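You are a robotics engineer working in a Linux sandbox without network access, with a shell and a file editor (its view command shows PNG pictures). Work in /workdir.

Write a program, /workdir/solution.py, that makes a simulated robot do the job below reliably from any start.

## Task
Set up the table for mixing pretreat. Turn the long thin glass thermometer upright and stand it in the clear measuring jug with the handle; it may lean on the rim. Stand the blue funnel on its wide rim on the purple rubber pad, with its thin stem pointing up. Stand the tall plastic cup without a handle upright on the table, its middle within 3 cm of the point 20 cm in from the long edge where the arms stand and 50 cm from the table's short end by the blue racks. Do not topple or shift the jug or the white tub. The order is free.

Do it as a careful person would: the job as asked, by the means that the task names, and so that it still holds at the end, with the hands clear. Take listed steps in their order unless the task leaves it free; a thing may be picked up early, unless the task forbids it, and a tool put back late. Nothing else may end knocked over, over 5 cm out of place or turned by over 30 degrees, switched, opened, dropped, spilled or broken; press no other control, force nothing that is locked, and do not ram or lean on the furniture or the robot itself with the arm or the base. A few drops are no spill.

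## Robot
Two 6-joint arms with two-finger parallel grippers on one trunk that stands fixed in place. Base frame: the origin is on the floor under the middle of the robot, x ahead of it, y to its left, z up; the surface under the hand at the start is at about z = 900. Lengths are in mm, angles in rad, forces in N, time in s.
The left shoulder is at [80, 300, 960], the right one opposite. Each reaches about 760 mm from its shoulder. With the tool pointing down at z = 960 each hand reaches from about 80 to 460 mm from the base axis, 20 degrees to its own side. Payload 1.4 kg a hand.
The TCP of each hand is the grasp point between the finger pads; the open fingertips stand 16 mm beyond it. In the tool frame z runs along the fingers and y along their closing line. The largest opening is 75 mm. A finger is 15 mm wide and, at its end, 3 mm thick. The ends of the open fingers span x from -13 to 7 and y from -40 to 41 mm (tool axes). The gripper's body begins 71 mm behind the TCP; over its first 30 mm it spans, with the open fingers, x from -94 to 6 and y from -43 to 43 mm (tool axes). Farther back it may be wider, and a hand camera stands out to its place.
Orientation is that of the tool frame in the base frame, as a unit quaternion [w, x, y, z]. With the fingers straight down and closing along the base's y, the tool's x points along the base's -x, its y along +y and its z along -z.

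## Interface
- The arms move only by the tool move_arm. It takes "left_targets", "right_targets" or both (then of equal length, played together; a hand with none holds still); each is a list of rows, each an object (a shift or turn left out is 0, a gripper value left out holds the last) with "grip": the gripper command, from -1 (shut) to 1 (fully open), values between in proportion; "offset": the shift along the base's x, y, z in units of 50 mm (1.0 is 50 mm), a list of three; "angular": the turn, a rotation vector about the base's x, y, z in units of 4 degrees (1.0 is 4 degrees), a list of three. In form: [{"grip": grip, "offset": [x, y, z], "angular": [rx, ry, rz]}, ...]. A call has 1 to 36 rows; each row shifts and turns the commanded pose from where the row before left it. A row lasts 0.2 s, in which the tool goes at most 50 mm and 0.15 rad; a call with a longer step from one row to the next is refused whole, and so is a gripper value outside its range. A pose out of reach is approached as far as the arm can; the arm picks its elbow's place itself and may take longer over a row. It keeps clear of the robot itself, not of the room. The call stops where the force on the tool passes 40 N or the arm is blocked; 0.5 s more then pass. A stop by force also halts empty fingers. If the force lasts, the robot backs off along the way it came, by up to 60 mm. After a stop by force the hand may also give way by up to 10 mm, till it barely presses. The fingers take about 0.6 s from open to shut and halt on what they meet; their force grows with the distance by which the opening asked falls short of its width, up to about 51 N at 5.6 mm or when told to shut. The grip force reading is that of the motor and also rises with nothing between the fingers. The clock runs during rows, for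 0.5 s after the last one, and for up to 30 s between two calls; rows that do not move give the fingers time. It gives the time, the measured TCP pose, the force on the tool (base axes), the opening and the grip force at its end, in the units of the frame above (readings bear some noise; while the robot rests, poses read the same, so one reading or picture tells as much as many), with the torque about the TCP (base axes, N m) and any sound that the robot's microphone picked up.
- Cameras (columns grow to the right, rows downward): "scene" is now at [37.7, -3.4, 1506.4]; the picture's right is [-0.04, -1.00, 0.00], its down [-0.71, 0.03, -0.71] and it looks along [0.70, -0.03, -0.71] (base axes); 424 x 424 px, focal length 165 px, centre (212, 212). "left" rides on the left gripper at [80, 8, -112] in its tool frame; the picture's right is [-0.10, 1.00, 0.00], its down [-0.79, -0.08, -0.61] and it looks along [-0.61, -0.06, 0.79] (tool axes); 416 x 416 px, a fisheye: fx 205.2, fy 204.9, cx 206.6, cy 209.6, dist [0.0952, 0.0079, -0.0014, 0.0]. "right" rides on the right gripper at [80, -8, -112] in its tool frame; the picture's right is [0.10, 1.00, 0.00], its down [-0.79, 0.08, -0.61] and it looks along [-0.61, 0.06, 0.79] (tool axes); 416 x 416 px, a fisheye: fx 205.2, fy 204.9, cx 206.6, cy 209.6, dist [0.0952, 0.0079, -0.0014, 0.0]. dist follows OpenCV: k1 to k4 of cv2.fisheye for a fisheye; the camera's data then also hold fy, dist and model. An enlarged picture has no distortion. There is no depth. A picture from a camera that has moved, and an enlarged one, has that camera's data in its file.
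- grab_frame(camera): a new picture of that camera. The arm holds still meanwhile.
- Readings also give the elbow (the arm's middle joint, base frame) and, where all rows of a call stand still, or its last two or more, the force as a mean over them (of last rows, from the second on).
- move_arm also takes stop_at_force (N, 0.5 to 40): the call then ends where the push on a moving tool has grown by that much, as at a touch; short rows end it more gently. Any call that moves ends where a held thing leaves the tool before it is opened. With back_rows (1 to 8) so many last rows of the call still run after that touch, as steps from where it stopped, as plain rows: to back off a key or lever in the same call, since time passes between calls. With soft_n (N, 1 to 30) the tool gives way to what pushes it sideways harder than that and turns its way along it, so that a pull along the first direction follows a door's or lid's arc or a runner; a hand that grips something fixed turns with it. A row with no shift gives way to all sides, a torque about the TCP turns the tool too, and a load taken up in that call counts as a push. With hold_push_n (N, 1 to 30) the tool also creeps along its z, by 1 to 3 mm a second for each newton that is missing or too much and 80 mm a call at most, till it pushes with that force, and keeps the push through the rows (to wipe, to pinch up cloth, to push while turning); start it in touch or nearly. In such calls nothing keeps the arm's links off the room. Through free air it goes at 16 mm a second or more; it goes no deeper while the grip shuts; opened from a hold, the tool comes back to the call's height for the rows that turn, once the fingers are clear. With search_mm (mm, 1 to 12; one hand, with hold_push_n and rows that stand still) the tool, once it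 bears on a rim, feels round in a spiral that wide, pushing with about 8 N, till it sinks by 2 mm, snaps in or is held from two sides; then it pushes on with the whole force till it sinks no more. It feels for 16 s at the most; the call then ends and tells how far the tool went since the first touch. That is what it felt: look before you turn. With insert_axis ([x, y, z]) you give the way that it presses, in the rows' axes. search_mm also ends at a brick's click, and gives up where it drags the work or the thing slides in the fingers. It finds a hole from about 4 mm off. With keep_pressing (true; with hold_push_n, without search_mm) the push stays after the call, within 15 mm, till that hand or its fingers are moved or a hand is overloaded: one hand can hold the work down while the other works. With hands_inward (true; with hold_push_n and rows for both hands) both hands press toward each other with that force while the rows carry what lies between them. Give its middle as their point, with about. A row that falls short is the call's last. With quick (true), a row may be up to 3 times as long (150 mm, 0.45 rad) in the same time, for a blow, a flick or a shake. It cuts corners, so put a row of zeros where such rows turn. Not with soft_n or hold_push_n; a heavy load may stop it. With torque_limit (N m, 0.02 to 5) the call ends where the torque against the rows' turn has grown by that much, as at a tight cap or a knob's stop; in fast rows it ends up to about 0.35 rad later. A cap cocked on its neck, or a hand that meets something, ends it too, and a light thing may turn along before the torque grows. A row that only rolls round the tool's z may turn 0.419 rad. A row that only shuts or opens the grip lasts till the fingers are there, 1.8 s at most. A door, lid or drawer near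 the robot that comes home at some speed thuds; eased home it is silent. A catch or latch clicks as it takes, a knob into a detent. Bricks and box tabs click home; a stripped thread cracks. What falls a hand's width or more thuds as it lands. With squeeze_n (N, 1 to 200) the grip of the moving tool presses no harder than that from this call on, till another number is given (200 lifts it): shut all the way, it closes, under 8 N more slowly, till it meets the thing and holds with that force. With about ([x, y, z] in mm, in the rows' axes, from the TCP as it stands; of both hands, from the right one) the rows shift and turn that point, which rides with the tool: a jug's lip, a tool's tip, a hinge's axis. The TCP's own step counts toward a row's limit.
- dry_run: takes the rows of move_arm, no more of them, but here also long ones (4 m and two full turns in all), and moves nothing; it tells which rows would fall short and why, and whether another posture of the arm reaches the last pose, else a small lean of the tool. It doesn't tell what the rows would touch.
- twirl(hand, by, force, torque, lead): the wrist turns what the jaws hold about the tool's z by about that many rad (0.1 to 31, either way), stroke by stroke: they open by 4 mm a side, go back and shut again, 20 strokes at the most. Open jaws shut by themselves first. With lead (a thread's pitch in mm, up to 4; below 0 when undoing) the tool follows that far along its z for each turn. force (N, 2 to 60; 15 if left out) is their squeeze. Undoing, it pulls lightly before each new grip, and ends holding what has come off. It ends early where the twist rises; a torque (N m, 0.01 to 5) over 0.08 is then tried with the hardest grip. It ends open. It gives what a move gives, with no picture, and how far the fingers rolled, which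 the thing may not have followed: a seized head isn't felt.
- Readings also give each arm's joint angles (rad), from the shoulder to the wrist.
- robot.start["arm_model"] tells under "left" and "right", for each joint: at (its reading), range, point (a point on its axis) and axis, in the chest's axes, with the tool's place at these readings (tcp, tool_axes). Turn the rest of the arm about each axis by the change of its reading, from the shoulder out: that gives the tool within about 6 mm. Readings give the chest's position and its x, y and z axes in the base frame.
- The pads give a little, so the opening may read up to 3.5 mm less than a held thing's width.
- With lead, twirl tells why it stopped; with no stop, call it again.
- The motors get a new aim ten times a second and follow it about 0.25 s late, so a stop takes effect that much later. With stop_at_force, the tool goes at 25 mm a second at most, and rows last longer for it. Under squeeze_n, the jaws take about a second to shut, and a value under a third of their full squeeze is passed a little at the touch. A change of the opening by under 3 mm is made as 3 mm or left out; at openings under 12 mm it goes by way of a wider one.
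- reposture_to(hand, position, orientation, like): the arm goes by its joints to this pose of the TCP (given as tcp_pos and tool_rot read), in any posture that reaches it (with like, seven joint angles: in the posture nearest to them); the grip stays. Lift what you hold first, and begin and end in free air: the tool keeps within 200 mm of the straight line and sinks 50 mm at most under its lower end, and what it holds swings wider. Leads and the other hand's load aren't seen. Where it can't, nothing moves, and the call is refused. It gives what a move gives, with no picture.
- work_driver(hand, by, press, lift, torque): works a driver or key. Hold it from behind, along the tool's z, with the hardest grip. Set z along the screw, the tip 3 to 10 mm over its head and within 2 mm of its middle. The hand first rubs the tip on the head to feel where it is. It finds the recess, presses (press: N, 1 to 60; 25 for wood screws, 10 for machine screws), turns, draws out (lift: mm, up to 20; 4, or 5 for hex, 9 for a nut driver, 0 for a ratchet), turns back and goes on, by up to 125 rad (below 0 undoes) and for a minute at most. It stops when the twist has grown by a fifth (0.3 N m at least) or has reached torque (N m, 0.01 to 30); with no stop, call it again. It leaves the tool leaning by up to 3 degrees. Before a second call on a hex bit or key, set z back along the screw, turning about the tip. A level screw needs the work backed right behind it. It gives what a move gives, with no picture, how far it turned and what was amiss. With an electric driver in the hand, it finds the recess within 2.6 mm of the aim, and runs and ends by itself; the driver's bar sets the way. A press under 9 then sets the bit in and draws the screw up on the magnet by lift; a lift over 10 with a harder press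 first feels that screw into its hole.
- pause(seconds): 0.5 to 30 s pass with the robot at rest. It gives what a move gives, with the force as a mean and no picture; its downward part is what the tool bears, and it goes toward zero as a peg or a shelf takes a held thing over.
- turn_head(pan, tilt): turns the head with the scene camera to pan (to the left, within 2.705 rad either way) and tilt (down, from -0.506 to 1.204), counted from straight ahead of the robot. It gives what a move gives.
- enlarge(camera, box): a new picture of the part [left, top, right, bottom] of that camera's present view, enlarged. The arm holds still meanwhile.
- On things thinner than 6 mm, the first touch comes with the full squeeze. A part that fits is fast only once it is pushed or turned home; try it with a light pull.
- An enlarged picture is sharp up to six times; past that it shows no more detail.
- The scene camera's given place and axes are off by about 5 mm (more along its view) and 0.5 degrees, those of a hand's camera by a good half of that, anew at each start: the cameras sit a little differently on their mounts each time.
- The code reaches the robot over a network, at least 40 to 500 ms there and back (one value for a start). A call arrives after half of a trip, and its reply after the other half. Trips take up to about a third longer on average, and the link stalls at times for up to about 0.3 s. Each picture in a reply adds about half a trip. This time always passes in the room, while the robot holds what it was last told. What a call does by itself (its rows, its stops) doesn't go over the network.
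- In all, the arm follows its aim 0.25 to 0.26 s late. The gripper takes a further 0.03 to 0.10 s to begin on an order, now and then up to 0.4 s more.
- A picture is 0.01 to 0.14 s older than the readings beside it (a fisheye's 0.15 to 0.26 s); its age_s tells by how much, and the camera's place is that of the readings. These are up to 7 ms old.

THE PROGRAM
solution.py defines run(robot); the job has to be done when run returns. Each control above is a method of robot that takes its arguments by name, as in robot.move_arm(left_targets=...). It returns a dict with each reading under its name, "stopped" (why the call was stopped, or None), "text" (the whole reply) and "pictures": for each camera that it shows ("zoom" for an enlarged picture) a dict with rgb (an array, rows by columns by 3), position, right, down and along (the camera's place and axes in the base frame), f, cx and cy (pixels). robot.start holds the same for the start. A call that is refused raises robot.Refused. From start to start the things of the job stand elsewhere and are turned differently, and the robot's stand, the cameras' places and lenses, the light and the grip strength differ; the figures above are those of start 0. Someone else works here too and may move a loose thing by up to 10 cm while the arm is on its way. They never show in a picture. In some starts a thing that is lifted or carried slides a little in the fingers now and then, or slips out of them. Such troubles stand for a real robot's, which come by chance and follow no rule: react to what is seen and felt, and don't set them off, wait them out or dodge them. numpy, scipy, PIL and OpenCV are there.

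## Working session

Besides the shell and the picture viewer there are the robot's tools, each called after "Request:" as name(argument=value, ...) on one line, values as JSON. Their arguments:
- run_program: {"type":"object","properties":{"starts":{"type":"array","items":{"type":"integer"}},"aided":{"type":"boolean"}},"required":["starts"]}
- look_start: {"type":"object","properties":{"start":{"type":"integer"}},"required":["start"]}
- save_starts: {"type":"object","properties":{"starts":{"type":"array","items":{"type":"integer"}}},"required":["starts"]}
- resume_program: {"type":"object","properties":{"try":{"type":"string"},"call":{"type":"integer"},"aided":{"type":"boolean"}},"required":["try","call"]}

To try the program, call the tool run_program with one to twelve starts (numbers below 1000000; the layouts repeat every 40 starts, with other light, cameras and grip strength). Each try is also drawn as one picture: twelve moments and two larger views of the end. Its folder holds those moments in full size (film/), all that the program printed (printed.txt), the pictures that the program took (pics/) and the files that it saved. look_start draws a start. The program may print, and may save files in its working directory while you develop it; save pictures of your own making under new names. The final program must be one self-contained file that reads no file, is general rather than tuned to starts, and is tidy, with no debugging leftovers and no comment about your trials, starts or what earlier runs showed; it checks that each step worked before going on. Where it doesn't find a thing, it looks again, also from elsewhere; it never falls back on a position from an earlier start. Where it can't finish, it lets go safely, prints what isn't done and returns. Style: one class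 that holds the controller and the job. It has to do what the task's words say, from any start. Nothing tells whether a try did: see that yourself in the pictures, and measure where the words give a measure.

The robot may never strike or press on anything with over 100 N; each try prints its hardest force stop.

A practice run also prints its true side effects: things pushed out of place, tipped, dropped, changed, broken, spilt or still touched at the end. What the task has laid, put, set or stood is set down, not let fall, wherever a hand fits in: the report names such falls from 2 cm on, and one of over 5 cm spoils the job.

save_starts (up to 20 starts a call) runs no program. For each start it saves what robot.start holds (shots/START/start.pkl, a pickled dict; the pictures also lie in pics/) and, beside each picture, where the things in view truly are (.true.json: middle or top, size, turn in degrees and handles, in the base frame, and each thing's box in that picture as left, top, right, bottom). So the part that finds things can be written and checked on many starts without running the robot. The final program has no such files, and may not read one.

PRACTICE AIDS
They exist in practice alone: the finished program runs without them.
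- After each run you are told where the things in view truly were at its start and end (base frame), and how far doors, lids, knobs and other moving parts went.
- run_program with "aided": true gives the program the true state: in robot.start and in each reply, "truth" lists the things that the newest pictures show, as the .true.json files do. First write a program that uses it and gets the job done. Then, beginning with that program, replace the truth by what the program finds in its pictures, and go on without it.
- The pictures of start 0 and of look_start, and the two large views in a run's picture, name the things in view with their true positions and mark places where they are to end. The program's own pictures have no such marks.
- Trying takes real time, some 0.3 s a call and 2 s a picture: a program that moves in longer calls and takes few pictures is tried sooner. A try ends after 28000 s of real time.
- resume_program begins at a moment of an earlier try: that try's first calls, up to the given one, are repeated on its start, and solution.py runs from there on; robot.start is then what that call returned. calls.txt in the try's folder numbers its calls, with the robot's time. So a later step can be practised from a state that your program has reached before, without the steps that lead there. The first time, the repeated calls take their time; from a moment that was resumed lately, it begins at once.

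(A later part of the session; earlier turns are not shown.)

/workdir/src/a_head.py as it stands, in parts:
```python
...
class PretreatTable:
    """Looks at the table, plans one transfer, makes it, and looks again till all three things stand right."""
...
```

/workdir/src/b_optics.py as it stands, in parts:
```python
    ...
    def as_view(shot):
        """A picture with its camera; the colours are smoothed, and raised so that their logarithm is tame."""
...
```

```bash
cd /workdir && cat src/e_plan.py src/f_move.py
```

```text
    # ------------------------------------------------------------------ grips

    def facing(self, tilt):
        """The tool pointing along x and down by that many degrees, closing sideways, its camera underneath."""
        return self.turn(1, np.radians(90.0 + tilt))

    def cup_grips(self):
        """The cup is wider than the jaws open, so it is pinched by its wall, one finger inside the rim."""
        for side, tilt in itertools.product((1, -1), (12, 15, 18, 22, 26, 32, 40, 50, 60, 70)):
            slope = np.tan(np.radians(tilt))
            depth = min(17.0, 30 * slope)
            corner = [(depth / slope - min(depth * slope, 13)) / 2, 0, -depth]
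            wall = self.shift([0, side * 47.3, 140]) @ self.turn(0, -side * np.radians(5))
            yield wall @ self.shift(corner) @ self.facing(tilt) @ self.shift([-6.5, 0, -16]), (17 - depth) ** 2 / 12 + abs(tilt - 45) / 60

    def funnel_grips(self):
        """The funnel is taken by its stem."""
        for tilt, short in itertools.product((0, 4, 8, 14, 22, 32, 45, 60, 75), (2, 9)):
            height = 106 + max(0, 10 - tilt)
            yield self.shift([0, 0, height]) @ self.facing(tilt) @ self.shift([0, 0, -short]), abs(tilt - 30) / 30 + short / 3

    def rod_grips(self):
        """The thermometer is taken from above, with the fingertips down on the table."""
        for at, tilt, lean, flip in itertools.product((90, 150, 205, 230, 255), (50, 62, 75, 90, 103), (-8, 0, 8), (0, np.pi)):
            sine, cosine = np.sin(np.radians(tilt)), np.cos(np.radians(tilt))
            beyond = 16 - (ROD_RADIUS - 0.5 - 6.5 * abs(cosine)) / sine
            pose = (self.shift([at, 0, 0]) @ self.turn(0, np.radians(lean)) @ self.turn(2, flip)
                    @ self.facing(tilt) @ self.shift([0, 0, -beyond]))
            yield pose, ((tilt - 90) / 25) ** 2 + abs(lean) / 6 + abs(at - 190) / 100

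    def frames_at(self, name, place):
        """The frames that a thing can be given at a place on the table; a turned thing can face any way."""
        if name == 'rod':
            return (self.shift(place[0]) @ self.turn(2, np.arctan2(place[1][1], place[1][0])))[None]
        return self.shift(place) @ self.turn(2, np.radians(np.arange(-120.0, 121.0, 5.0)))

    def frames_in_jug(self, jug):
        """The frames of the thermometer standing in the jug, leaning a little toward the nearest part of the rim."""
        toward, spin = (a.ravel() for a in np.meshgrid(np.arange(8) * np.pi / 4, np.arange(24) * np.pi / 12))
        return (self.shift(jug + 5 * UP) @ self.turn(2, toward) @ self.shift([ROD_OFF_MIDDLE, 0, 0])
                @ self.turn(1, ROD_LEAN - np.pi / 2) @ self.turn(0, spin))

    def approach(self, name, hand, pose):
        """Where the open hand waits before it takes a thing at that pose, and where it goes after letting go."""
        if name == 'cup':
            return self.shift(28 * UP) @ pose @ self.shift([0, 0, -14])
        if name == 'funnel':
            return self.shift(6 * UP) @ pose @ self.shift([0, 0, -42])
        return self.drawn_back(hand, pose, 40, 10)

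    def key_poses(self, name, hand, frames, grips, in_jug):
        """The tool at a thing, with the fingers withdrawn from it, and with the thing lifted."""
        at = frames @ grips
        if in_jug:
            inward = -ROD_OFF_MIDDLE * self.unit(frames[..., :3, 0] * [1, 1, 0])
            return at, at @ self.shift([0, 0, -85]), self.shift(inward + 168 * UP) @ at
        return at, self.approach(name, hand, at), self.drawn_back(hand, at, CARRY_LIFT, 10)

    def rate(self, name, hand, frames, grips, cylinders, in_jug=False):
        """For each grip, the cost of using it in the best of the frames (inf if in none), and that frame."""
        costs = np.full((len(grips), len(frames)), np.inf)
        g, f = np.nonzero(~np.isnan(self.joints_for(hand, frames @ grips[:, None])[..., 0]))
        q = np.stack([self.joints_for(hand, pose) for pose in self.key_poses(name, hand, frames[f], grips[g], in_jug)])
        reached = ~np.isnan(q).any((0, 2))
        q, g, f = q[:, reached], g[reached], f[reached]
        gap = self.clearance(hand, q, cylinders, OPENING[name]).min(0)
        strain = (np.maximum(0.12 - np.minimum(q - JOINT_LOW, JOINT_HIGH - q), 0) / 0.08).max(0).sum(-1)
        cost = (np.maximum(30 - gap, 0) / 12) ** 2 + strain + np.maximum(0.8 - q[0, :, 2], 0) + q[0, :, 4] ** 2 + 0.1 * q[0, :, 5] ** 2
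        costs[g, f] = np.where(gap > 6, cost, np.inf)
        return costs.min(1), frames[costs.argmin(1)]

    # ------------------------------------------------------------------ planning

    def room_for(self, name, place, scene, *skip):
        """How much room a thing has at a place on the table."""
        balls = self.body_balls(name)
        centres = self.apply(self.frames_at(name, place)[0], balls[:, :3])
        to_edge = np.inf if skip else self.edge_gap(centres).min()
        return min(self.gaps(centres, balls[:, 3], self.obstacles(scene, name, *skip)), to_edge)

    def destination(self, name, scene):
        """Where a thing is to end, or None while that place is taken."""
        if name == 'rod':
            return (scene['jug'], UP) if 'jug' in scene else None
        if name == 'funnel':
            return scene['pad'][0] if 'pad' in scene and self.room_for(name, scene['pad'][0], scene, 'pad') > 0 else None
        spot = self.on_table(SPOT_IN, SPOT_ALONG)
        nearby = [spot] + list(spot + 12 * self.heading(np.arange(8) * np.pi / 4))
        return next((place for place in nearby if self.room_for(name, place, scene) > 10), None)

    def stopovers(self, name, scene):
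        """Free places where a thing can be set down for a new grip or for the other hand, the handiest first."""
        if name == 'rod':
            ways = self.heading(np.arange(12) * np.pi / 6)
            places = [(p + ROD_RADIUS * UP - 200 * way, way) for p in self.grid(60, 60) for way in ways]
            worth = [np.linalg.norm(end + 220 * way - self.mount('right')) + 0.5 * np.linalg.norm(end + 220 * way - self.mount('left'))
                     - 80 * way @ self.heading(self.bearing('right', end + 220 * way)) for end, way in places]
        else:
            places = self.grid(85, 45)
            worth = [sum(abs(np.linalg.norm(p - self.mount(hand)) - 520) for hand in SIDE) + 0.3 * np.linalg.norm(p - scene[name])
                     for p in places]
        return (places[k] for k in np.argsort(worth) if self.room_for(name, places[k], scene) > 35)

    @staticmethod
    def stands(name, place):
        """Whether this is the thermometer, and upright."""
        return name == 'rod' and place[1][2] > 0.5

    def site(self, name, place, scene):
        """The rating of every grip of either hand on a thing at that place."""
        in_jug = self.stands(name, place)
        frames = self.frames_in_jug(place[0]) if in_jug else self.frames_at(name, place)
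        cylinders = self.obstacles(scene, name)
        return {hand: self.rate(name, hand, frames, self.grips[name], cylinders, in_jug) for hand in SIDE}

    def transfers(self, name, source, target, place):
        """The cheapest transfer of each hand between two rated sites."""
        options = []
        for hand in SIDE:
            costs = source[hand][0] + target[hand][0] + self.grip_costs[name] + self.mistrust[name, hand]
            k = costs.argmin()
            options.append({'cost': costs[k], 'name': name, 'hand': hand, 'number': k, 'grip': self.grips[name][k],
                            'from': source[hand][1][k], 'to': target[hand][1][k], 'place': place})
        return sorted((t for t in options if np.isfinite(t['cost'])), key=lambda t: t['cost'])

    def load(self, name, grip):
        """A held thing as balls in the tool frame."""
        balls = self.body_balls(name)
        return np.c_[self.apply(np.linalg.inv(grip), balls[:, :3]), balls[:, 3]]

    def carry_path(self, transfer, scene):
        """Joint angles from the lifted thing to above its new place, or None."""
        name, hand, grip = transfer['name'], transfer['hand'], transfer['grip']
        in_jug = self.stands(name, transfer['place'])
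        start = self.key_poses(name, hand, transfer['from'], grip, False)[2]
        end = self.key_poses(name, hand, transfer['to'], grip, in_jug)[2]
        if in_jug:
            return self.free_path(hand, *self.joints_for(hand, np.array([start, end])), self.obstacles(scene, name), 10,
                                  self.load(name, grip))
        return self.level_path(hand, start, end, self.obstacles(scene, name), self.load(name, grip))

    def toll(self, transfer, scene):
        """What the ways to, with and from the thing add to a transfer's cost; inf where one of them is blocked."""
        name, hand, grip = transfer['name'], transfer['hand'], transfer['grip']
        in_jug = self.stands(name, transfer['place'])
        for frame, things, standing in ((transfer['from'], scene, False), (transfer['to'], {**scene, name: transfer['place']}, in_jug)):
            waiting = self.joints_for(hand, self.key_poses(name, hand, frame, grip, standing)[1])
            if self.free_path(hand, self.home(hand), waiting, self.obstacles(things), OPENING[name]) is None:
                return np.inf
        path = self.carry_path(transfer, scene)
        if path is None:
            return np.inf
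        return 0.0 if in_jug else np.ptp(self.tool_pose(hand, path)[:, 2, 3]) / 40

    def route(self, name, scene):
        """The cost of bringing a thing to its destination, directly or by way of a stopover, and the first transfer."""
        place = self.destination(name, scene)
        if place is None:
            return np.inf, None
        source, target = self.site(name, scene[name], scene), self.site(name, place, scene)
        best = np.inf, None
        for direct in self.transfers(name, source, target, place):
            if direct['cost'] < best[0]:
                best = min(best, (direct['cost'] + self.toll(direct, scene), direct), key=lambda route: route[0])
        if best[0] < STOPOVER_COST + 6 or not all(any(np.isfinite(s[h][0]).any() for h in SIDE) for s in (source, target)):
            return best
        routes = []
        for stop in itertools.islice(self.stopovers(name, scene), 60):
            middle = self.site(name, stop, scene)
            legs = zip(self.transfers(name, source, middle, stop), self.transfers(name, middle, target, place)[:1])
            routes += [(first['cost'] + second['cost'] + STOPOVER_COST, first, second) for first, second in legs]
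            if len(routes) > 8:
                break
        for cost, first, second in sorted(routes, key=lambda route: route[0])[:4]:
            if cost < best[0]:
                cost += self.toll(first, scene)
            if cost < best[0]:
                best = min(best, (cost + self.toll(second, {**scene, name: first['place']}), first), key=lambda route: route[0])
        return best

    def best_order(self, names, scene, known):
        """The cost of the best order in which to place these things, each one left undone counting 100, and its first transfer."""
        if names not in known:
            options = [(100.0 * len(names), None)]
            for name in names:
                cost, first = self.route(name, scene)
                if np.isfinite(cost):
                    rest = tuple(n for n in names if n != name)
                    after = self.best_order(rest, {**scene, name: self.destination(name, scene)}, known)[0]
                    options.append((cost + after + 0.5 * len(rest) * (name == 'rod'), first))
            known[names] = min(options, key=lambda option: option[0])
        return known[names]

    def next_transfer(self, names):
        """The transfer to make now; where the things block each other, one of them is first set aside."""
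        options = [self.best_order(names, self.scene, {})]
        for name in names if len(names) > 1 else ():
            if min(cost for cost, _ in options) < 100:
                break
            source = self.site(name, self.scene[name], self.scene)
            places = list(itertools.islice(self.stopovers(name, self.scene), 120))
            asides = (t for place in places[::8] for t in self.transfers(name, source, self.site(name, place, self.scene), place)[:1])
            for first in itertools.islice((t for t in asides if np.isfinite(self.toll(t, self.scene))), 5):
                after = self.best_order(names, {**self.scene, name: first['place']}, {})[0]
                options.append((first['cost'] + STOPOVER_COST + after, first))
                if after < 100:
                    break
        return min(options, key=lambda option: option[0])[1]

    # ------------------------------------------------------------------ moving

    def read_pose(self, hand):
        w, x, y, z = self.reading[hand + '_tool_rot']
        pose = self.shift(self.reading[hand + '_tcp_pos'])
        pose[:3, :3] = Rotation.from_quat([x, y, z, w]).as_matrix()
        return pose

    def read_joints(self, hand):
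        a, mirror = self.reading[hand + '_joint angles'], -SIDE[hand]
        return np.array([mirror * a[0], a[1], a[3], a[4], mirror * (a[5] - np.pi / 2), mirror * a[6]])

    def true_joints(self, hand):
        return self.read_joints(hand) + self.play[hand]

    def true_pose(self, hand):
        return self.tool_pose(hand, self.true_joints(hand))

    @staticmethod
    def steps(poses):
        """The shifts and the turns (rotation vectors) from each pose to the next."""
        turns = Rotation.from_matrix(poses[1:, :3, :3] @ np.swapaxes(poses[:-1, :3, :3], 1, 2))
        return np.diff(poses[:, :3, 3], axis=0), turns.as_rotvec()

    def between(self, a, b, share):
        """The pose that lies this share of the way from a to b."""
        (offset,), (twist,) = self.steps(np.array([a, b]))
        pose = self.shift(a[:3, 3] + share * offset)
        pose[:3, :3] = Rotation.from_rotvec(share * twist).as_matrix() @ a[:3, :3]
        return pose

    def send(self, hand, rows, **options):
        self.reading = self.robot.move_arm(**{hand + '_targets': rows}, **options)
        if self.reading['stopped'] or 'out of reach' in self.reading['text']:
            self.aim[hand] = self.read_pose(hand)
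            raise self.Trouble(f"the {hand} arm stopped: {self.reading['stopped'] or 'out of reach'}")

    def command(self, hand, poses, pace):
        """Leads the commanded pose through these poses, with a soft start and end, at that share of the top speed."""
        poses = np.array([self.aim[hand], *poses])
        offsets, twists = self.steps(poses)
        lengths = np.maximum(np.linalg.norm(offsets, axis=1) / 50, np.linalg.norm(twists, axis=1) / 0.15) + 1e-9
        marks = np.append(0, lengths.cumsum())
        count = int(1.35 * marks[-1] / pace) + 1
        times = np.linspace(0, 1, count + 1)
        at = np.interp(marks[-1] * (times - 0.33 * np.sin(2 * np.pi * times) / (2 * np.pi)), marks, np.arange(len(poses)))
        legs = np.minimum(at.astype(int), len(poses) - 2)
        stops = np.array([self.between(poses[k], poses[k + 1], t - k) for k, t in zip(legs, at)])
        rows = [{'offset': (offset / 50).tolist(), 'angular': (np.degrees(twist) / 4).tolist()}
                for offset, twist in zip(*self.steps(stops))]
        self.aim[hand] = poses[-1]
        for first in range(0, count, 36):
            self.send(hand, rows[first:first + 36])

    def follow(self, hand, path, pace):
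        """Moves along a path of true joint angles, leading the joints by a part of what friction holds them back."""
        if path is None:
            raise self.Trouble(f'no clear way for the {hand} arm')
        lead, aims = np.zeros(6), []
        for before, q in zip(path, path[1:]):
            lead = np.clip(lead + q - before, -0.6 * JOINT_FRICTION, 0.6 * JOINT_FRICTION)
            aims.append(np.clip(q - self.play[hand] + lead, JOINT_LOW - 0.02, JOINT_HIGH + 0.02))
        self.command(hand, self.tool_pose(hand, np.array(aims)), pace)

    def reachable(self, hand, pose):
        return not np.isnan(self.joints_for(hand, pose)[0])

    def slide(self, hand, pose, pace=0.25):
        """Moves the tool straight to a true pose nearby."""
        if not self.reachable(hand, pose):
            raise self.Trouble(f'a pose is beyond the {hand} arm')
        start = self.true_pose(hand)
        path = self.joints_for(hand, np.array([self.between(start, pose, share) for share in np.linspace(0.1, 1, 10)]))
        self.follow(hand, np.vstack([self.true_joints(hand), path[~np.isnan(path[:, 0])]]), pace)

    def settle(self, hand, pose, tolerance=2.0, tries=4):
        """Moves to a true pose nearby, and nudges each joint that friction leaves short of it."""
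        self.slide(hand, pose)
        wanted = self.joints_for(hand, pose)
        for _ in range(tries):
            if np.linalg.norm((self.true_pose(hand) - pose)[:3, 3]) < tolerance:
                break
            short = wanted - self.true_joints(hand)
            aim = np.nan_to_num(self.joints_for(hand, self.aim[hand]) - self.read_joints(hand))
            way = np.sign(short) * (np.abs(short) > 0.0012)
            lead = np.where(way != 0, short + way * np.maximum(aim * way, 0.6 * JOINT_FRICTION), aim)
            aims = np.clip(self.read_joints(hand) + lead, JOINT_LOW - 0.02, JOINT_HIGH + 0.02)
            self.command(hand, [self.tool_pose(hand, aims)], 0.25)

    def travel(self, hand, q, opening, *skip):
        """Moves the empty hand to these joint angles, round whatever is in the way."""
        cylinders = self.obstacles(self.scene, *skip)
        self.follow(hand, self.free_path(hand, self.true_joints(hand), q, cylinders, opening), 0.9)

    def open_to(self, hand, opening):
        self.send(hand, [{'grip': 2 * opening / MAX_OPENING - 1}, {}], squeeze_n=200)

    def shut(self, hand, force):
        self.send(hand, [{'grip': -1}] + [{}] * 6, squeeze_n=force)

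    def width(self, hand):
        return self.reading[hand + '_width']

    def fix_aim(self, hand):
        """Commands the pose that the hand is at outright, so that the commanded pose is known again."""
        pose = self.tool_pose(hand, self.read_joints(hand))
        x, y, z, w = Rotation.from_matrix(pose[:3, :3]).as_quat()
        self.reading = self.robot.reposture_to(hand=hand, position=pose[:3, 3].tolist(), orientation=[w, x, y, z])
        self.aim[hand] = pose

    def wake(self):
        """Raises both hands clear of the table, swings them out of the scene camera's view and aims the head."""
        for hand in SIDE:
            pose = self.read_pose(hand)
            if pose[2, 3] < 1000:
                self.command(hand, [self.drawn_back(hand, pose, 1010 - pose[2, 3], 0)], 0.9)
            start = self.read_joints(hand)
            self.follow(hand, self.through([start, np.append(start[0], HOME[1:]), self.home(hand)], 0.04), 0.9)
            self.fix_aim(hand)
        self.reading = self.robot.turn_head(pan=0.0, tilt=0.81)
        self.lens = self.as_view(self.robot.grab_frame(camera='scene')['pictures']['scene'])
```

```bash
cd /workdir && cat src/g_look.py src/h_job.py
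```

```text
    # ------------------------------------------------------------------ looking

    def enlarged(self, middle, size):
        """A square of the scene camera's picture, enlarged."""
        width = self.lens['hidden'].shape[0]
        size = int(np.clip(size, 72, width))
        left, top = (int(np.clip(m - size / 2, 0, width - size)) for m in middle)
        return self.as_view(self.robot.enlarge(camera='scene', box=[left, top, left + size, top + size])['pictures']['zoom'])

    def close_up(self, points):
        """The scene camera's view of these points."""
        pixels = self.project(self.displaced(self.lens, self.head_error), points)
        return self.displaced(self.enlarged((pixels.min(0) + pixels.max(0)) / 2, np.ptp(pixels, axis=0).max() + 16), self.head_error)

    def overview(self, rows):
        """The scene camera's view of the whole work area, put together from that many rows of enlargements."""
        focal, centre = self.lens['focal'][0], self.lens['centre']
        size, span = 0.87 * focal / rows ** 0.8, min(2.4 * focal, 2 * centre[0])
        columns = sorted(np.linspace(-1, 1, int(span / size + 1.15)) * (span - size) / 2, key=abs)
        return self.stitch([self.enlarged(centre + [u, v], size)
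                            for v in np.linspace(-1, 1, rows) * (0.87 * focal - size) / 2 for u in columns])

    def hand_view(self, hand):
        """The hand camera's view, placed by the readings, with the gripper marked as hidden."""
        self.reading = self.robot.grab_frame(camera=hand)
        half = self.width(hand) / 2
        tip = [(7, 0, 16), (-6, 0, 16), (7, 3, 16), (7, 0, -8), (7, 6, -8), (-20, 0, -8), (-20, 6, -8)]
        root = tip[3:] + [(7, 2, -70), (7, 25, -45), (7, 25, -75), (-94, 2, -62), (-94, 25, -62)]
        parts = [(np.array(part) + [0, half, 0]) * [1, side, 1] for part in (tip, root) for side in (1, -1)]
        parts.append(np.array([(x, y, z) for x, z in ((8, -58), (-20, -160), (40, -160)) for y in np.linspace(-62, 62, 5)]))
        view = self.as_view(self.reading['pictures'][hand])
        return self.masked(view, *(self.apply(self.read_pose(hand), part) for part in parts))

    def as_read(self, hand, play):
        """What takes true points to where the readings would put them, if the joints have that play."""
        q = self.read_joints(hand)
        return self.tool_pose(hand, q) @ np.linalg.inv(self.tool_pose(hand, q + play))

    def moved(self, pose, points, tangents):
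        return self.apply(pose, points), tangents @ np.swapaxes(pose[..., :3, :3], -1, -2)

    def best_fit(self, view, outlines, starts, model, spread, prior):
        """Fits a model from those few of many starts whose outlines the picture supports best."""
        merits, fits = self.support(view, *outlines, 1.8), []
        for _ in range(3):
            start = starts[merits.argmax()]
            merits[np.abs((starts - start) / spread).max(1) < 0.6] = -1
            fits.append(self.fit_edges(model, start, spread, (6, 4, 3, 2, 1.5, 1.2, 1.2), prior))
        return max(fits, key=lambda fit: fit[1][0] + 0.1 * sum(fit[1][1:]) - 0.003 * np.sum(((fit[0] - prior) / spread) ** 2))

    def sight_upright(self, hand, name):
        """From the hand camera's view of the cup or funnel: the play of the joints and the thing's foot, or None."""
        view, foot = self.hand_view(hand), self.scene[name]
        edges = [self.moved(np.eye(4), *edge) for edge in self.table_edges(self.corner, self.inward)[1:]]

        def outline(x):
            eye = self.apply(np.linalg.inv(self.as_read(hand, x[:6])), view['eye'][None])[0]
            return self.outline(name, foot + np.append(x[6:], 0), eye, 3)

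        def model(x, held):
            back, (points, tangents) = self.as_read(hand, x[:6]), outline(held)
            parts = [(points + np.append(x[6:] - held[6:], 0), tangents), *((p[::2], t[::2]) for p, t in edges)]
            return [(view, *self.moved(back, *part)) for part in parts]

        prior = np.append(self.play[hand], [0, 0])
        wrist = np.radians(list(itertools.product(np.arange(-8, 8.1, 1), np.arange(-8, 8.1, 1), np.arange(-9, 9.1, 3))))
        starts = prior + np.pad(wrist, ((0, 0), (3, 2)))
        x, merits = self.best_fit(view, self.moved(self.as_read(hand, starts[:, :6]), *outline(prior)), starts, model,
                                  np.append(JOINT_PLAY, [5, 5]), prior)
        return (x[:6], foot + np.append(x[6:], 0)) if merits[0] > SIGHT_MERIT[name] else None

    def sight_rod(self, hand):
        """From the hand camera's view of bulb and collar: the play of the joints and the thermometer's place, or None."""
        view, (end, way) = self.hand_view(hand), self.scene['rod']

        def marks(x):
            return self.apply(self.as_read(hand, self.play[hand] + x[:6]), end + np.append(x[6:], 0) + np.outer([BULB_AT, COLLAR_AT], way))

        x, seen = self.fit_marks(view, marks, np.append(JOINT_PLAY, [4, 4]), 30)
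        return (self.play[hand] + x[:6], (end + np.append(x[6:], 0), way)) if seen else None

    def sight_held(self, hand, name, grip):
        """The grip in which the hand camera sees the cup or funnel, or None if it doesn't see it in the hand."""
        view, tool = self.hand_view(hand), self.read_pose(hand)

        def frame(x):
            swing = self.shift(x[..., :3]) @ self.turn(1, x[..., 3]) @ self.turn(0, x[..., 4])
            return tool @ np.linalg.inv(grip) @ self.shift(grip[:3, 3]) @ swing @ self.shift(-grip[:3, 3])

        def outline(x):
            return self.outline(name, np.zeros(3), self.apply(np.linalg.inv(frame(x)), view['eye'][None])[0], 3)

        def model(x, held):
            return [(view, *self.moved(frame(x), *outline(held)))]

        starts = np.array(list(itertools.product((-10, -5, 0, 5, 10), (0,), np.arange(-28, 7, 3), np.arange(-0.3, 0.31, 0.05),
                                                 (-0.08, 0, 0.08))), float)
        x, merits = self.best_fit(view, self.moved(frame(starts), *outline(np.zeros(5))), starts, model,
                                  np.array([8, 4, 10, 0.15, 0.08]), np.zeros(5))
        seen = np.linalg.inv(frame(x)) @ tool
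        tip = self.apply(seen, np.array([[6.5, 0, 16.0]]))[0]
        return seen if merits[0] > SIGHT_MERIT[name] and tip[2] < PROFILE[name][-1][1] + 4 else None

    def sight_rod_over_jug(self, hand, grip):
        """Looks at the held thermometer and the jug with the scene camera; the grip that it is seen in."""
        tool, jug = self.true_pose(hand), self.scene['jug']

        def frame(x):
            swing = self.shift(x[:3]) @ self.turn(1, x[3]) @ self.turn(2, x[4])
            return tool @ np.linalg.inv(grip) @ self.shift([grip[0, 3], 0, 0]) @ swing @ self.shift([-grip[0, 3], 0, 0])

        def marks(x):
            return self.apply(frame(x), np.outer([BULB_AT, COLLAR_AT], [1, 0, 0]))

        ring = jug + 65 * self.heading(np.arange(8) * np.pi / 4)
        view = self.close_up(np.vstack([marks(np.zeros(5)), ring, ring + 145 * UP]))
        foot = self.fit_upright(view, 'jug', jug)[0]
        if self.rank_places(view, 'jug', foot[None])[0] < 0.45:
            raise self.Trouble('the jug is not where it was')
        self.scene['jug'] = foot
        x, seen = self.fit_marks(view, marks, np.array([10, 5, 5, 0.12, 0.12]), 55)
        if 'red' not in seen:
            raise self.Trouble("the thermometer's bulb doesn't show over the jug")
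        return np.linalg.inv(frame(x)) @ tool

    def take_stock(self, view):
        """The things that show in a view."""
        found = {'pad': self.find_pad(view), 'rod': self.find_lying_rod(view)}
        found['funnel'] = self.find_funnel(view, found['pad'] or self.scene.get('pad'))
        feet = []
        for name in ('funnel', 'cup', 'jug', 'tub'):
            if name != 'funnel':
                found[name] = self.find_vessel(view, name, feet)
            if found[name] is not None:
                feet.append(found[name])
                view = self.without(view, name, found[name])
        return {name: place for name, place in found.items() if place is not None}

    def survey(self):
        """Looks at the whole table, and more closely for what doesn't show at first."""
        found = {}
        for rows in (1, 2):
            view = self.overview(rows)
            if self.corner is None and not self.find_table(view):
                continue
            found = {**self.take_stock(self.displaced(view, self.head_error)), **found}
            found = {**{name: self.scene[name] for name in ('pad', 'jug', 'tub') if name in self.scene}, **found}
            if 'rod' not in found and 'jug' in found:
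                ring = found['jug'] + 120 * self.heading(np.arange(8) * np.pi / 4)
                rod = self.find_standing_rod(self.close_up(np.vstack([ring, ring + ROD_LENGTH * UP])), found['jug'])
                found.update({'rod': rod} if rod else {})
            if len(found) == 6:
                break
        self.scene = found

    def is_done(self, name):
        place = self.scene.get(name)
        if place is None:
            return False
        if name == 'cup':
            return np.linalg.norm(place - self.on_table(SPOT_IN, SPOT_ALONG)) < 21
        if name == 'funnel':
            return 'pad' in self.scene and self.pad_gap(self.scene['pad'], place) < -24
        return self.stands(name, place)

    # ------------------------------------------------------------------ the job

    def regrip_frame(self, transfer, place, in_jug=False):
        """The best frame for the transfer's grip at a place, as things stand now."""
        name, hand = transfer['name'], transfer['hand']
        frames = self.frames_in_jug(place[0]) if in_jug else self.frames_at(name, place)
        costs, frames = self.rate(name, hand, frames, transfer['grip'][None], self.obstacles(self.scene, name), in_jug)
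        if not np.isfinite(costs[0]):
            raise self.Trouble(f'the {hand} hand has no room for its grip')
        return frames[0]

    def line_up(self, transfer):
        """Brings the open hand before the thing, guided by its camera; the pose in which to shut it."""
        name, hand, grip = transfer['name'], transfer['hand'], transfer['grip']
        self.open_to(hand, OPENING[name])
        waiting = self.approach(name, hand, transfer['from'] @ grip)
        lookouts = [self.drawn_back(hand, waiting, up, back) for up, back in ((35, 35), (30, 50), (25, 70), (10, 20), (0, 0))]
        self.travel(hand, self.joints_for(hand, next(pose for pose in lookouts if self.reachable(hand, pose))), OPENING[name], name)
        for look in range(5):
            expected = self.true_pose(hand)
            sight = self.sight_rod(hand) if name == 'rod' else self.sight_upright(hand, name)
            if sight is None:
                raise self.Trouble(f'the {hand} hand does not see the {name} where it was')
            self.play[hand], self.scene[name] = sight
            if name == 'rod':
                transfer['from'] = self.frames_at(name, self.scene[name])[0]
            transfer['from'][:3, 3] = self.scene[name][0] if name == 'rod' else self.scene[name]
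            waiting = self.approach(name, hand, transfer['from'] @ grip)
            if look > 0 and np.linalg.norm((self.true_pose(hand) - waiting)[:3, 3]) < 6:
                return transfer['from'] @ grip
            if not all(self.reachable(hand, pose) for pose in self.key_poses(name, hand, transfer['from'], grip, False)):
                transfer['from'] = self.regrip_frame(transfer, self.scene[name])
                waiting = self.approach(name, hand, transfer['from'] @ grip)
            self.settle(hand, waiting, 3.0, 2)
        raise self.Trouble(f'the {hand} hand cannot line up with the {name}')

    def touch_table(self, hand, pose):
        """Lowers the tool over a pose till the fingertips bear lightly on the table."""
        for depth in (6, 12, 18, 24):
            before = self.true_pose(hand)[2, 3]
            self.slide(hand, self.shift(-depth * UP) @ pose, 0.1)
            height = self.true_pose(hand)[2, 3]
            if height > pose[2, 3] - depth + 5 and before - height < 1.5:
                return
        raise self.Trouble("the fingers don't find the table")

    def pick(self, transfer):
        """Takes the thing and lifts it a little."""
        name, hand = transfer['name'], transfer['hand']
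        pose = self.line_up(transfer)
        if name == 'rod':
            self.settle(hand, self.shift(12 * UP) @ pose, 2.5, 2)
            self.touch_table(hand, pose)
        else:
            self.settle(hand, pose, 1.5)
        self.shut(hand, SQUEEZE[name])
        transfer['held'] = True
        transfer['taken at'] = self.true_pose(hand)
        self.settle(hand, self.drawn_back(hand, pose, CARRY_LIFT, 10), 5.0, 2)
        self.check_hold(transfer)

    def check_hold(self, transfer):
        """Makes sure that the thing is in the hand, and notes how it sits there."""
        name, hand = transfer['name'], transfer['hand']
        seen = transfer['grip'] if name == 'rod' else self.sight_held(hand, name, transfer['grip'])
        if (seen is None and name == 'cup') or (name != 'cup' and self.width(hand) < 3):
            transfer['held'] = False
            raise self.Trouble(f'the {name} is not in the hand')
        transfer['seen grip'] = transfer['grip'] if seen is None else seen

    def carry(self, transfer):
        """Takes the lifted thing to above its new place."""
        name, hand = transfer['name'], transfer['hand']
        in_jug = self.stands(name, transfer['place'])
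        if not all(self.reachable(hand, pose) for pose in self.key_poses(name, hand, transfer['to'], transfer['grip'], in_jug)):
            transfer['to'] = self.regrip_frame(transfer, transfer['place'], in_jug)
        path = self.carry_path(transfer, self.scene)
        self.follow(hand, path, 0.6)
        transfer['way back'] = path[::-1]
        self.check_hold(transfer)

    def set_down(self, transfer):
        """Lowers the thing onto the table or the pad, and lets go."""
        name, hand = transfer['name'], transfer['hand']
        pose = transfer['to'] @ transfer['seen grip']
        if not all(self.reachable(hand, self.shift(up * UP) @ pose) for up in (-2, 8)):
            pose[:3, :3] = (transfer['to'] @ transfer['grip'])[:3, :3]
        self.settle(hand, self.shift(8 * UP) @ pose, 3.0, 2)
        if name == 'rod':
            self.slide(hand, self.shift(-5 * UP) @ pose, 0.1)
        else:
            self.settle(hand, self.shift(-1.5 * UP) @ pose, 2.5, 2)
        self.let_go(transfer)

    def let_go(self, transfer):
        """Opens the hand and draws it off the thing."""
        name, hand = transfer['name'], transfer['hand']
        self.open_to(hand, OPENING[name])
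        transfer['held'] = False
        pose = self.true_pose(hand)
        ways = [self.drawn_back(hand, self.approach(name, hand, pose), 0, back) for back in (0, 6, 12, 24)]
        self.settle(hand, next((way for way in ways if self.reachable(hand, way)), ways[0]), 6.0, 2)

    def stand_in_jug(self, transfer):
        """Lowers the thermometer into the jug under the scene camera's eye, and lets it lean on the rim."""
        hand, grip, frame = transfer['hand'], transfer['grip'], transfer['to'].copy()
        outward = ROD_OFF_MIDDLE * self.unit(frame[:3, 0] * [1, 1, 0])

        def pose_for(height, share):
            frame[:3, 3] = self.scene['jug'] + (5 + height) * UP + share * outward
            pose = frame @ grip
            if not self.reachable(hand, pose):
                pose = self.true_pose(hand)
                pose = self.shift(frame[:3, 3] - (pose @ np.linalg.inv(grip))[:3, 3]) @ pose
            return pose

        for height, share in ((168, 0.0), (40, 0.5)):
            if height < 100:
                self.slide(hand, pose_for(height, share))
                transfer['way back'] = np.vstack([self.true_joints(hand), transfer['way back']])
            for _ in range(4):
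                grip = self.sight_rod_over_jug(hand, grip)
                pose = pose_for(height, share)
                error = (self.true_pose(hand) @ np.linalg.inv(grip) - frame)[:3]
                if np.hypot(*error[:2, 3]) < 7 and np.linalg.norm(error[:, 0]) < 0.05:
                    break
                self.settle(hand, pose, 3.0, 2)
            else:
                if np.hypot(*error[:2, 3]) > 20:
                    raise self.Trouble('the thermometer does not come over the middle of the jug')
        self.settle(hand, pose_for(10, 1.0), 3.0, 2)
        self.settle(hand, pose_for(-1, 1.0), 3.0, 1)
        self.open_to(hand, 24)
        transfer['held'] = False
        self.open_to(hand, MAX_OPENING)
        ways = [self.true_pose(hand) @ self.shift([0, 0, -back]) for back in (100, 85, 65, 45)]
        self.slide(hand, next((way for way in ways if self.reachable(hand, way)), ways[0]), 0.4)

    def put_back(self, transfer):
        """Returns a thing that is still in the hand to where it was taken."""
        hand = transfer['hand']
        if 'way back' in transfer:
            self.follow(hand, self.through([self.true_joints(hand), *transfer['way back']], 0.04), 0.6)
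        self.settle(hand, transfer['taken at'], 3.0, 2)
        self.let_go(transfer)

    def go_home(self, hand):
        """Takes the empty hand up and out of the way."""
        path = self.free_path(hand, self.true_joints(hand), self.home(hand), self.obstacles(self.scene), self.width(hand))
        if path is None:
            q = self.true_joints(hand)
            back = self.joints_for(hand, self.drawn_back(hand, self.true_pose(hand), 50, 50))
            path = self.through([q, q if np.isnan(back[0]) else back, np.append(q[0], HOME[1:]), self.home(hand)], 0.04)
        self.follow(hand, path, 0.9)

    def recover(self, transfer):
        """After trouble: sets down what is still held, frees the fingers and takes the hand home."""
        name, hand = transfer['name'], transfer['hand']
        steps = [lambda: self.put_back(transfer) if transfer.get('held') and (name == 'cup' or self.width(hand) > 3) else None,
                 lambda: self.open_to(hand, max(OPENING[name], self.width(hand))),
                 lambda: self.slide(hand, self.approach(name, hand, self.true_pose(hand))),
                 lambda: self.go_home(hand), lambda: self.fix_aim(hand)]
        for step in steps:
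            try:
                step()
            except (self.Trouble, self.robot.Refused) as trouble:
                print(f'While backing out: {trouble}')

    def make(self, transfer):
        """Takes one thing to its new place; after trouble, that grip is trusted less."""
        name, hand = transfer['name'], transfer['hand']
        try:
            self.pick(transfer)
            self.carry(transfer)
            if self.stands(name, transfer['place']):
                self.stand_in_jug(transfer)
            else:
                self.set_down(transfer)
            self.scene[name] = transfer['place']
            self.go_home(hand)
        except (self.Trouble, self.robot.Refused) as trouble:
            print(f'Moving the {name}: {trouble}')
            self.mistrust[name, hand][transfer['number']] += 1.5
            self.recover(transfer)

    def run(self):
        self.wake()
        self.survey()
        for _ in range(MAX_TRANSFERS):
            names = tuple(name for name in TASKS if name in self.scene and not self.is_done(name))
            transfer = self.next_transfer(names)
            if transfer is None:
                break
            self.make(transfer)
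            self.survey()
        undone = [text for name, text in TASKS.items() if not self.is_done(name)]
        print('Not done: ' + '; '.join(undone) if undone else 'The table is set.')


def run(robot):
    PretreatTable(robot).run()
```

```bash
cd /workdir && cat dev/build.sh dev/trace.py dev/views.py dev/t13.py dev/pl.sh dev/t10.py dev/mont.py; ls dev runs
```

```text
cd /workdir; cat src/a_head.py src/b_optics.py src/c_find.py src/d_kin.py src/e_plan.py src/f_move.py src/g_look.py src/h_job.py > dev/job.py; cat dev/job.py "$@" > solution.py; python3 -m py_compile solution.py


import pickle, time as _time
np.set_printoptions(precision=1, suppress=True, linewidth=200)
_LOG = []; _VIEWS = []
def log(*a): _LOG.append(' '.join(str(x) for x in a))
class Spy:
    def __init__(s, r): s._r = r; s.n = 0; s.truth = {}
    def __getattr__(s, k):
        v = getattr(s._r, k)
        if k in ('start', 'Refused'): return v
        def f(**kw):
            s.n += 1; o = v(**kw)
            if o.get('truth'): s.truth.update({t['name']: t for t in o['truth']})
            return o
        return f
NAMES = {'cup': 'plastic cup', 'funnel': 'funnel', 'rod': 'lab thermometer', 'jug': 'measuring jug', 'pad': 'rubber pad'}
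class Traced(PretreatTable):
    def tr(s, n):
        t = s.robot.truth.get(NAMES[n]); return '' if t is None else 'TRUE %s y%s t%s z%s' % (t['centre'], t.get('yaw'), t.get('tilt'), t.get('foot_top_z'))
    def L(s, *a): log('#%d %.0fs' % (s.robot.n, s.reading['clock']), *a)
    def survey(s):
        super().survey(); s.L('SURVEY', {k: (v if isinstance(v, np.ndarray) else np.hstack([v[0], 100 * v[1]])).round().astype(int).tolist() for k, v in s.scene.items()}, [n for n in TASKS if s.is_done(n)])
    def make(s, t):
        g = t['grip']; s.L('MAKE', t['name'], t['hand'], 'cost %.1f tilt %.0f' % (t['cost'], np.degrees(np.arcsin(-g[2, 2]))), g[:3, 3], 'to', np.hstack(t['place'])); super().make(t)
    def best_fit(s, view, outlines, starts, model, spread, prior):
        x, m = super().best_fit(view, outlines, starts, model, spread, prior); s.fit = x, m
        _VIEWS.append((s.robot.n, (view['rgb'] - 12).clip(0, 255).astype(np.uint8), view['hidden'], np.vstack([s.project(v, p) for v, p, _ in model(x, x)]))); return x, m
    def fit_marks(s, view, marks, spread, doubt):
        x, m = super().fit_marks(view, marks, spread, doubt); s.fit = x, m
        _VIEWS.append((s.robot.n, (view['rgb'] - 12).clip(0, 255).astype(np.uint8), view['hidden'], s.project(view, np.vstack([marks(x), marks(0 * x)])))); return x, m
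    def sight_upright(s, h, n):
        a = s.true_pose(h); r = super().sight_upright(h, n); x, m = s.fit
        s.L('  sight', np.degrees(x[:6]), x[6:], np.array(m) * 100, 'tcp moves', (s.tool_pose(h, s.read_joints(h) + x[:6]) - a)[:3, 3], s.tr(n)); return r
    def sight_rod(s, h):
        a = s.true_pose(h); r = super().sight_rod(h); x, m = s.fit
        s.L('  sight', np.degrees(x[:6] + s.play[h]), x[6:], m, 'tcp moves', (s.tool_pose(h, s.true_joints(h) + x[:6]) - a)[:3, 3], s.tr('rod')); return r
    def sight_held(s, h, n, g):
        r = super().sight_held(h, n, g); x, m = s.fit; s.L('  held', x[:3], np.degrees(x[3:]), np.array(m) * 100, r is not None, 'w', s.width(h), s.tr(n)); return r
    def sight_rod_over_jug(s, h, g):
        r = super().sight_rod_over_jug(h, g); x, m = s.fit; f = s.true_pose(h) @ np.linalg.inv(r)
        s.L('  jug', x[:3], np.degrees(x[3:]), m, 'end-jug', f[:3, 3] - s.scene['jug'], 'way', f[:3, 0] * 100, 'mid', f[:3, 3] + 150 * f[:3, 0], s.tr('rod')); return r
    def settle(s, h, p, *a):
        n = s.robot.n; super().settle(h, p, *a); s.L('    settle', p[:3, 3], 'err', (s.true_pose(h) - p)[:3, 3], 'calls', s.robot.n - n, 'F', s.reading[h + '_contact_force'])
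    def touch_table(s, h, p):
        n = s.robot.n; super().touch_table(h, p); s.L('    touch', p[:3, 3], 'err', (s.true_pose(h) - p)[:3, 3], 'calls', s.robot.n - n, 'F', s.reading[h + '_contact_force'])
    def shut(s, h, f):
        super().shut(h, f); s.L('  shut w', s.width(h), s.reading[h + '_gripper_force'])
    def recover(s, t):
        s.L('RECOVER', s.reading['stopped']); super().recover(t)
def print(*a, _p=print):
    log('PRINT', *a); _p(*a)
def run(robot, job=None):
    try: (job or Traced.run)(Traced(Spy(robot)))
    finally:
        open('log.txt', 'w').write('\n'.join(_LOG) + '\n'); pickle.dump(_VIEWS, open('views.pkl', 'wb'))
import sys,pickle,cv2,numpy as np
from PIL import Image
V=pickle.load(open(sys.argv[1]+'/views.pkl','rb')); want=[int(a) for a in sys.argv[2:]]; out=[]
for n,im,hid,px in V:
    if want and n not in want: continue
    im=cv2.resize(im,(424,424)) if 0 else np.pad(im,((0,424-im.shape[0]),(0,424-im.shape[1]),(0,0))).copy()
    cs,_=cv2.findContours(hid.astype(np.uint8),cv2.RETR_LIST,cv2.CHAIN_APPROX_SIMPLE); cv2.drawContours(im,cs,-1,(0,160,0),1)
    for i,u in enumerate(px):
        if np.abs(u).max()<1000:
            if len(px)<6: cv2.circle(im,(int(u[0]),int(u[1])),7,(255,0,0) if i<2 else (0,0,255),1)
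            elif i%2==0: cv2.circle(im,(int(u[0]),int(u[1])),1,(255,0,0),-1)
    cv2.putText(im,str(n),(4,16),0,0.6,(255,0,255),2); out.append(im)
k=min(4,len(out))
while len(out)%k: out.append(out[0]*0)
Image.fromarray(np.vstack([np.hstack(out[i:i+k]) for i in range(0,len(out),k)])).save('/workdir/m.png')
import sys,glob,pickle,time,json,collections,numpy as np
np.set_printoptions(precision=1,suppress=True,linewidth=200)
exec(''.join(open('src/'+f).read() for f in ('a_head.py','b_optics.py','c_find.py','d_kin.py','e_plan.py')))
def make(s):
    T={}
    for c in ('scene','left','right'):
        for t in json.load(open(f'shots/{s}/pics/000_{c}.true.json'))['things']: T.setdefault(t['name'],t)
    J=PretreatTable(); J.play={h:np.zeros(6) for h in SIDE}; J.inward=np.array([1.,0,0])
    far=T.get('white table far end'); J.corner=(np.array(far.get('top',far.get('centre')))+[-380,520,0]) if far else np.array([300,500,900.])
    way=lambda n:J.heading(np.radians(T[n]['yaw']))
    def c(n,back=0,z=900): p=np.array(T[n]['centre'])-back*way(n); p[2]=z; return p
    J.scene={'cup':c('plastic cup'),'funnel':c('funnel',10),'jug':c('measuring jug',15),'tub':c('white ink tub'),'pad':(c('rubber pad',0,912),way('rubber pad')),'rod':(c('lab thermometer',150,905),way('lab thermometer'))}
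    J.grips={};J.grip_costs={}
    for n in ('cup','funnel','rod'):
        J.grips[n],J.grip_costs[n]=map(np.array,zip(*getattr(J,n+'_grips')()))
    J.mistrust={(n,h):np.zeros(len(J.grips[n])) for n in J.grips for h in SIDE}
    return J
def sim(s):
    J=make(s); names=('cup','funnel','rod'); t0=time.time(); o=[]
    for k in range(7):
        if not names: break
        m=J.next_transfer(names)
        if m is None: o.append('STUCK '+','.join(names)); break
        n,h=m['name'],m['hand']; G=m['grip']; dest=J.destination(n,J.scene); final=dest is not None and np.allclose(np.hstack(dest),np.hstack(m['place'])); jug=final and n=='rod'
        A=J.key_poses(n,h,m['from'],G,False); B=J.key_poses(n,h,m['to'],G,jug); home=HOME*[SIDE[h],1,1,1,1,1]
        b=J.body_balls(n); load=np.c_[J.apply(np.linalg.inv(G),b[:,:3]),b[:,3]]; cyl=J.obstacles(J.scene,n)
        p1=J.free_path(h,home,J.joints_for(h,A[1]),J.obstacles(J.scene),OPENING[n])
        p2=J.free_path(h,J.joints_for(h,A[2]),J.joints_for(h,B[2]),cyl,10,load) if jug else J.level_path(h,A[2],B[2],cyl,load)
        J.scene[n]=m['place']; p3=J.free_path(h,J.joints_for(h,B[1]),home,J.obstacles(J.scene),OPENING[n])
        lift='X' if p2 is None else int(J.tool_pose(h,p2)[:,2,3].max()-A[0][2,3])
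        o.append('%s%s:%s t%d c%.0f up%s%s'%(n[0],'' if final else '*',h[0],np.degrees(np.arcsin(-G[2,2])),m['cost'],lift,'' if p1 is not None and p3 is not None else ' NOPATH%d%d'%(p1 is None,p3 is None)))
        if final: names=tuple(x for x in names if x!=n)
    print(s,' | '.join(o),'%.0fs'%(time.time()-t0),flush=True)
if __name__=='__main__':
    for s in (map(int,sys.argv[1:]) if len(sys.argv)>1 else range(40)): sim(s)
export OMP_NUM_THREADS=1 OPENBLAS_NUM_THREADS=1; (python3 dev/t13.py $(seq 0 2 39) > /tmp/a.txt 2>&1 &  python3 dev/t13.py $(seq 1 2 39) > /tmp/b.txt 2>&1; wait); cat /tmp/a.txt /tmp/b.txt | sort -n
import sys,glob,pickle,time,numpy as np
np.set_printoptions(precision=1,suppress=True,linewidth=200)
exec(''.join(open('src/'+f).read() for f in ('a_head.py','b_optics.py','c_find.py')))
for f in sorted(glob.glob('runs/01[12]_*/survey.pkl')):
    d=pickle.load(open(f,'rb')); J=PretreatTable(); t0=time.time(); T={t['name']:t for t in d['truth']}
    tl=[J.as_view(t) for t in d['tiles']]; v=J.stitch([tl[i] for i in (1,0,2,4,3,5)])
    ok=J.find_table(v); v=J.displaced(v,J.head_error); o=[f[9:-11],ok,J.corner[:2]]
    pad=J.find_pad(v); fun=J.find_funnel(v,pad); rod=J.find_lying_rod(v); V={'funnel':fun}; w=J.without(v,'funnel',fun); M=[]
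    for n in ('cup','jug','tub'):
        r=J.find_vessel(w,n,V.values()); M+=list(J.dbg*100)
        if r is not None: V[n]=r; w=J.without(w,n,r)
    def c(n,back=0): return np.array(T[n]['centre'])-back*J.heading(np.radians(T[n]['yaw']))
    E=lambda a,b:None if a is None else (a-b)[:2].round().astype(int)
    print(*o,'pad',pad and E(pad[0],c('rubber pad')),'fun',E(fun,c('funnel',10)),'cup',E(V.get('cup'),c('plastic cup')),'jug',E(V.get('jug'),c('measuring jug',15)),'tub',E(V.get('tub'),c('white ink tub')),'rod',rod and E(rod[0]+150*rod[1],c('lab thermometer')),np.array(M).astype(int))
import sys
from PIL import Image, ImageDraw
out=sys.argv[1]; cols=int(sys.argv[2]); sz=int(sys.argv[3]); fs=sys.argv[4:]
W=Image.new('RGB',(sz*cols,sz*((len(fs)+cols-1)//cols)))
for i,f in enumerate(fs):
    im=Image.open(f).convert('RGB'); k=sz/max(im.size); im=im.resize((int(im.size[0]*k),int(im.size[1]*k)),Image.LANCZOS)
    ImageDraw.Draw(im).text((3,3),f.replace('runs/','').replace('pics/','')[-34:],fill=(255,0,0))
    W.paste(im,(sz*(i%cols),sz*(i//cols)))
W.save(out)
dev:
all.py
base.py
build.sh
exp_head.py
exp_head2.py
fit.py
job.py
kin0.py
mont.py
pl.sh
reach.py
s1.py
s2.py
t1.py
t10.py
t11.py
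t12.py
t13.py
t2.py
t3.py
t4.py
t5.py
t6.py
trace.py
views.py
vis.py

runs:
002_start1
004_start0
005_start0
006_start0
007_start22
008_start22
009_start30
010_start22
011_start0
011_start1
012_start11
012_start15
012_start17
012_start18
012_start2
012_start22
012_start23
012_start26
012_start28
012_start3
012_start37
012_start4
013_start0
```

```bash
cd /workdir && python3 - <<'E'
p='src/g_look.py'; s=open(p).read()
s=s.replace("""        self.reading = self.robot.grab_frame(camera=hand)
        half""","""        view = self.as_view(self.robot.grab_frame(camera=hand)['pictures'][hand])
        half""").replace("""        view = self.as_view(self.reading['pictures'][hand])
""","")
open(p,'w').write(s)
p='dev/t13.py'; s=open(p).read()
s=s.replace("J=PretreatTable();","J=PretreatTable.__new__(PretreatTable);")
open(p,'w').write(s)
p='dev/t10.py'; s=open(p).read()
s=s.replace("J=PretreatTable();","J=PretreatTable.__new__(PretreatTable);").replace("; M+=list(J.dbg*100)","")
open(p,'w').write(s)
E
sh dev/build.sh dev/trace.py
```

```text
(no output)
```

View /workdir/start0/pics/000_scene.png

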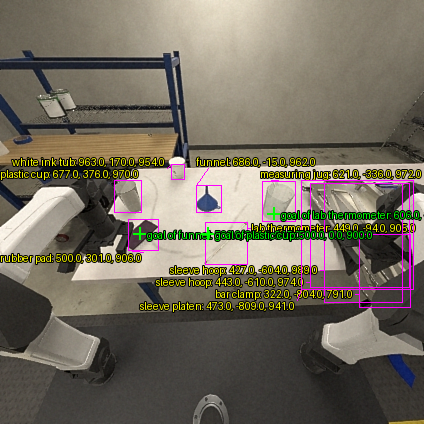

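Request:
run_program(starts=[0], aided=true)

```text
start 0: the program ran to its end; ended at 254 s after 133 calls; force stops 0; side effects: none; picture: runs/014_start0/film.png
truly, at the start (base frame, mm): lab thermometer middle [449.0, -94.0, 905.0], turned -45.0 degrees; measuring jug middle [621.0, -336.0, 972.0], turned -3.0 degrees; funnel middle [686.0, -15.0, 962.0], turned -116.0 degrees; rubber pad middle [500.0, 301.0, 906.0], turned 146.0 degrees; plastic cup middle [677.0, 376.0, 970.0], turned -126.0 degrees; white table far end top [680.0, -20.0, 900.0], turned 0.0 degrees; white ink tub middle [963.0, 170.0, 954.0], turned -148.0 degrees; sleeve hoop middle [427.0, -604.0, 989.0], turned -16.0 degrees; sleeve hoop middle [443.0, -610.0, 974.0], turned 0.0 degrees; bar clamp middle [322.0, -804.0, 791.0], turned 0.0 degrees; sleeve platen middle [473.0, -809.0, 941.0], turned 0.0 degrees
truly, at the end (base frame, mm): lab thermometer middle [561.0, -331.0, 1024.0], turned -179.0 degrees; measuring jug middle [620.0, -336.0, 972.0], turned -3.0 degrees; funnel middle [505.0, 286.0, 974.0], turned -81.0 degrees; rubber pad middle [500.0, 301.0, 906.0], turned 146.0 degrees; plastic cup middle [509.0, 3.0, 970.0], turned -165.0 degrees; white table far end top [680.0, -20.0, 900.0], turned 0.0 degrees; white ink tub middle [963.0, 170.0, 954.0], turned -148.0 degrees; sleeve hoop middle [427.0, -604.0, 989.0], turned -16.0 degrees; bar clamp middle [322.0, -804.0, 791.0], turned 0.0 degrees; sleeve hoop middle [443.0, -610.0, 974.0], turned 0.0 degrees
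truly, parts that move: second cuff lock turns from 0 (shut) to 100 (open) degrees: -1 at the start, -1 to -1 on the way, -1 at the end
Moving the rod: the right arm stopped: stopped in row 5 (right hand): the held thing left the tool; the commanded pose is now the measured one
Moving the rod: the right hand does not see the rod where it was
While backing out: a pose is beyond the right arm
Moving the rod: the right hand does not see the rod where it was
While backing out: a pose is beyond the right arm
Not done: the thermometer does not stand in the jug
```

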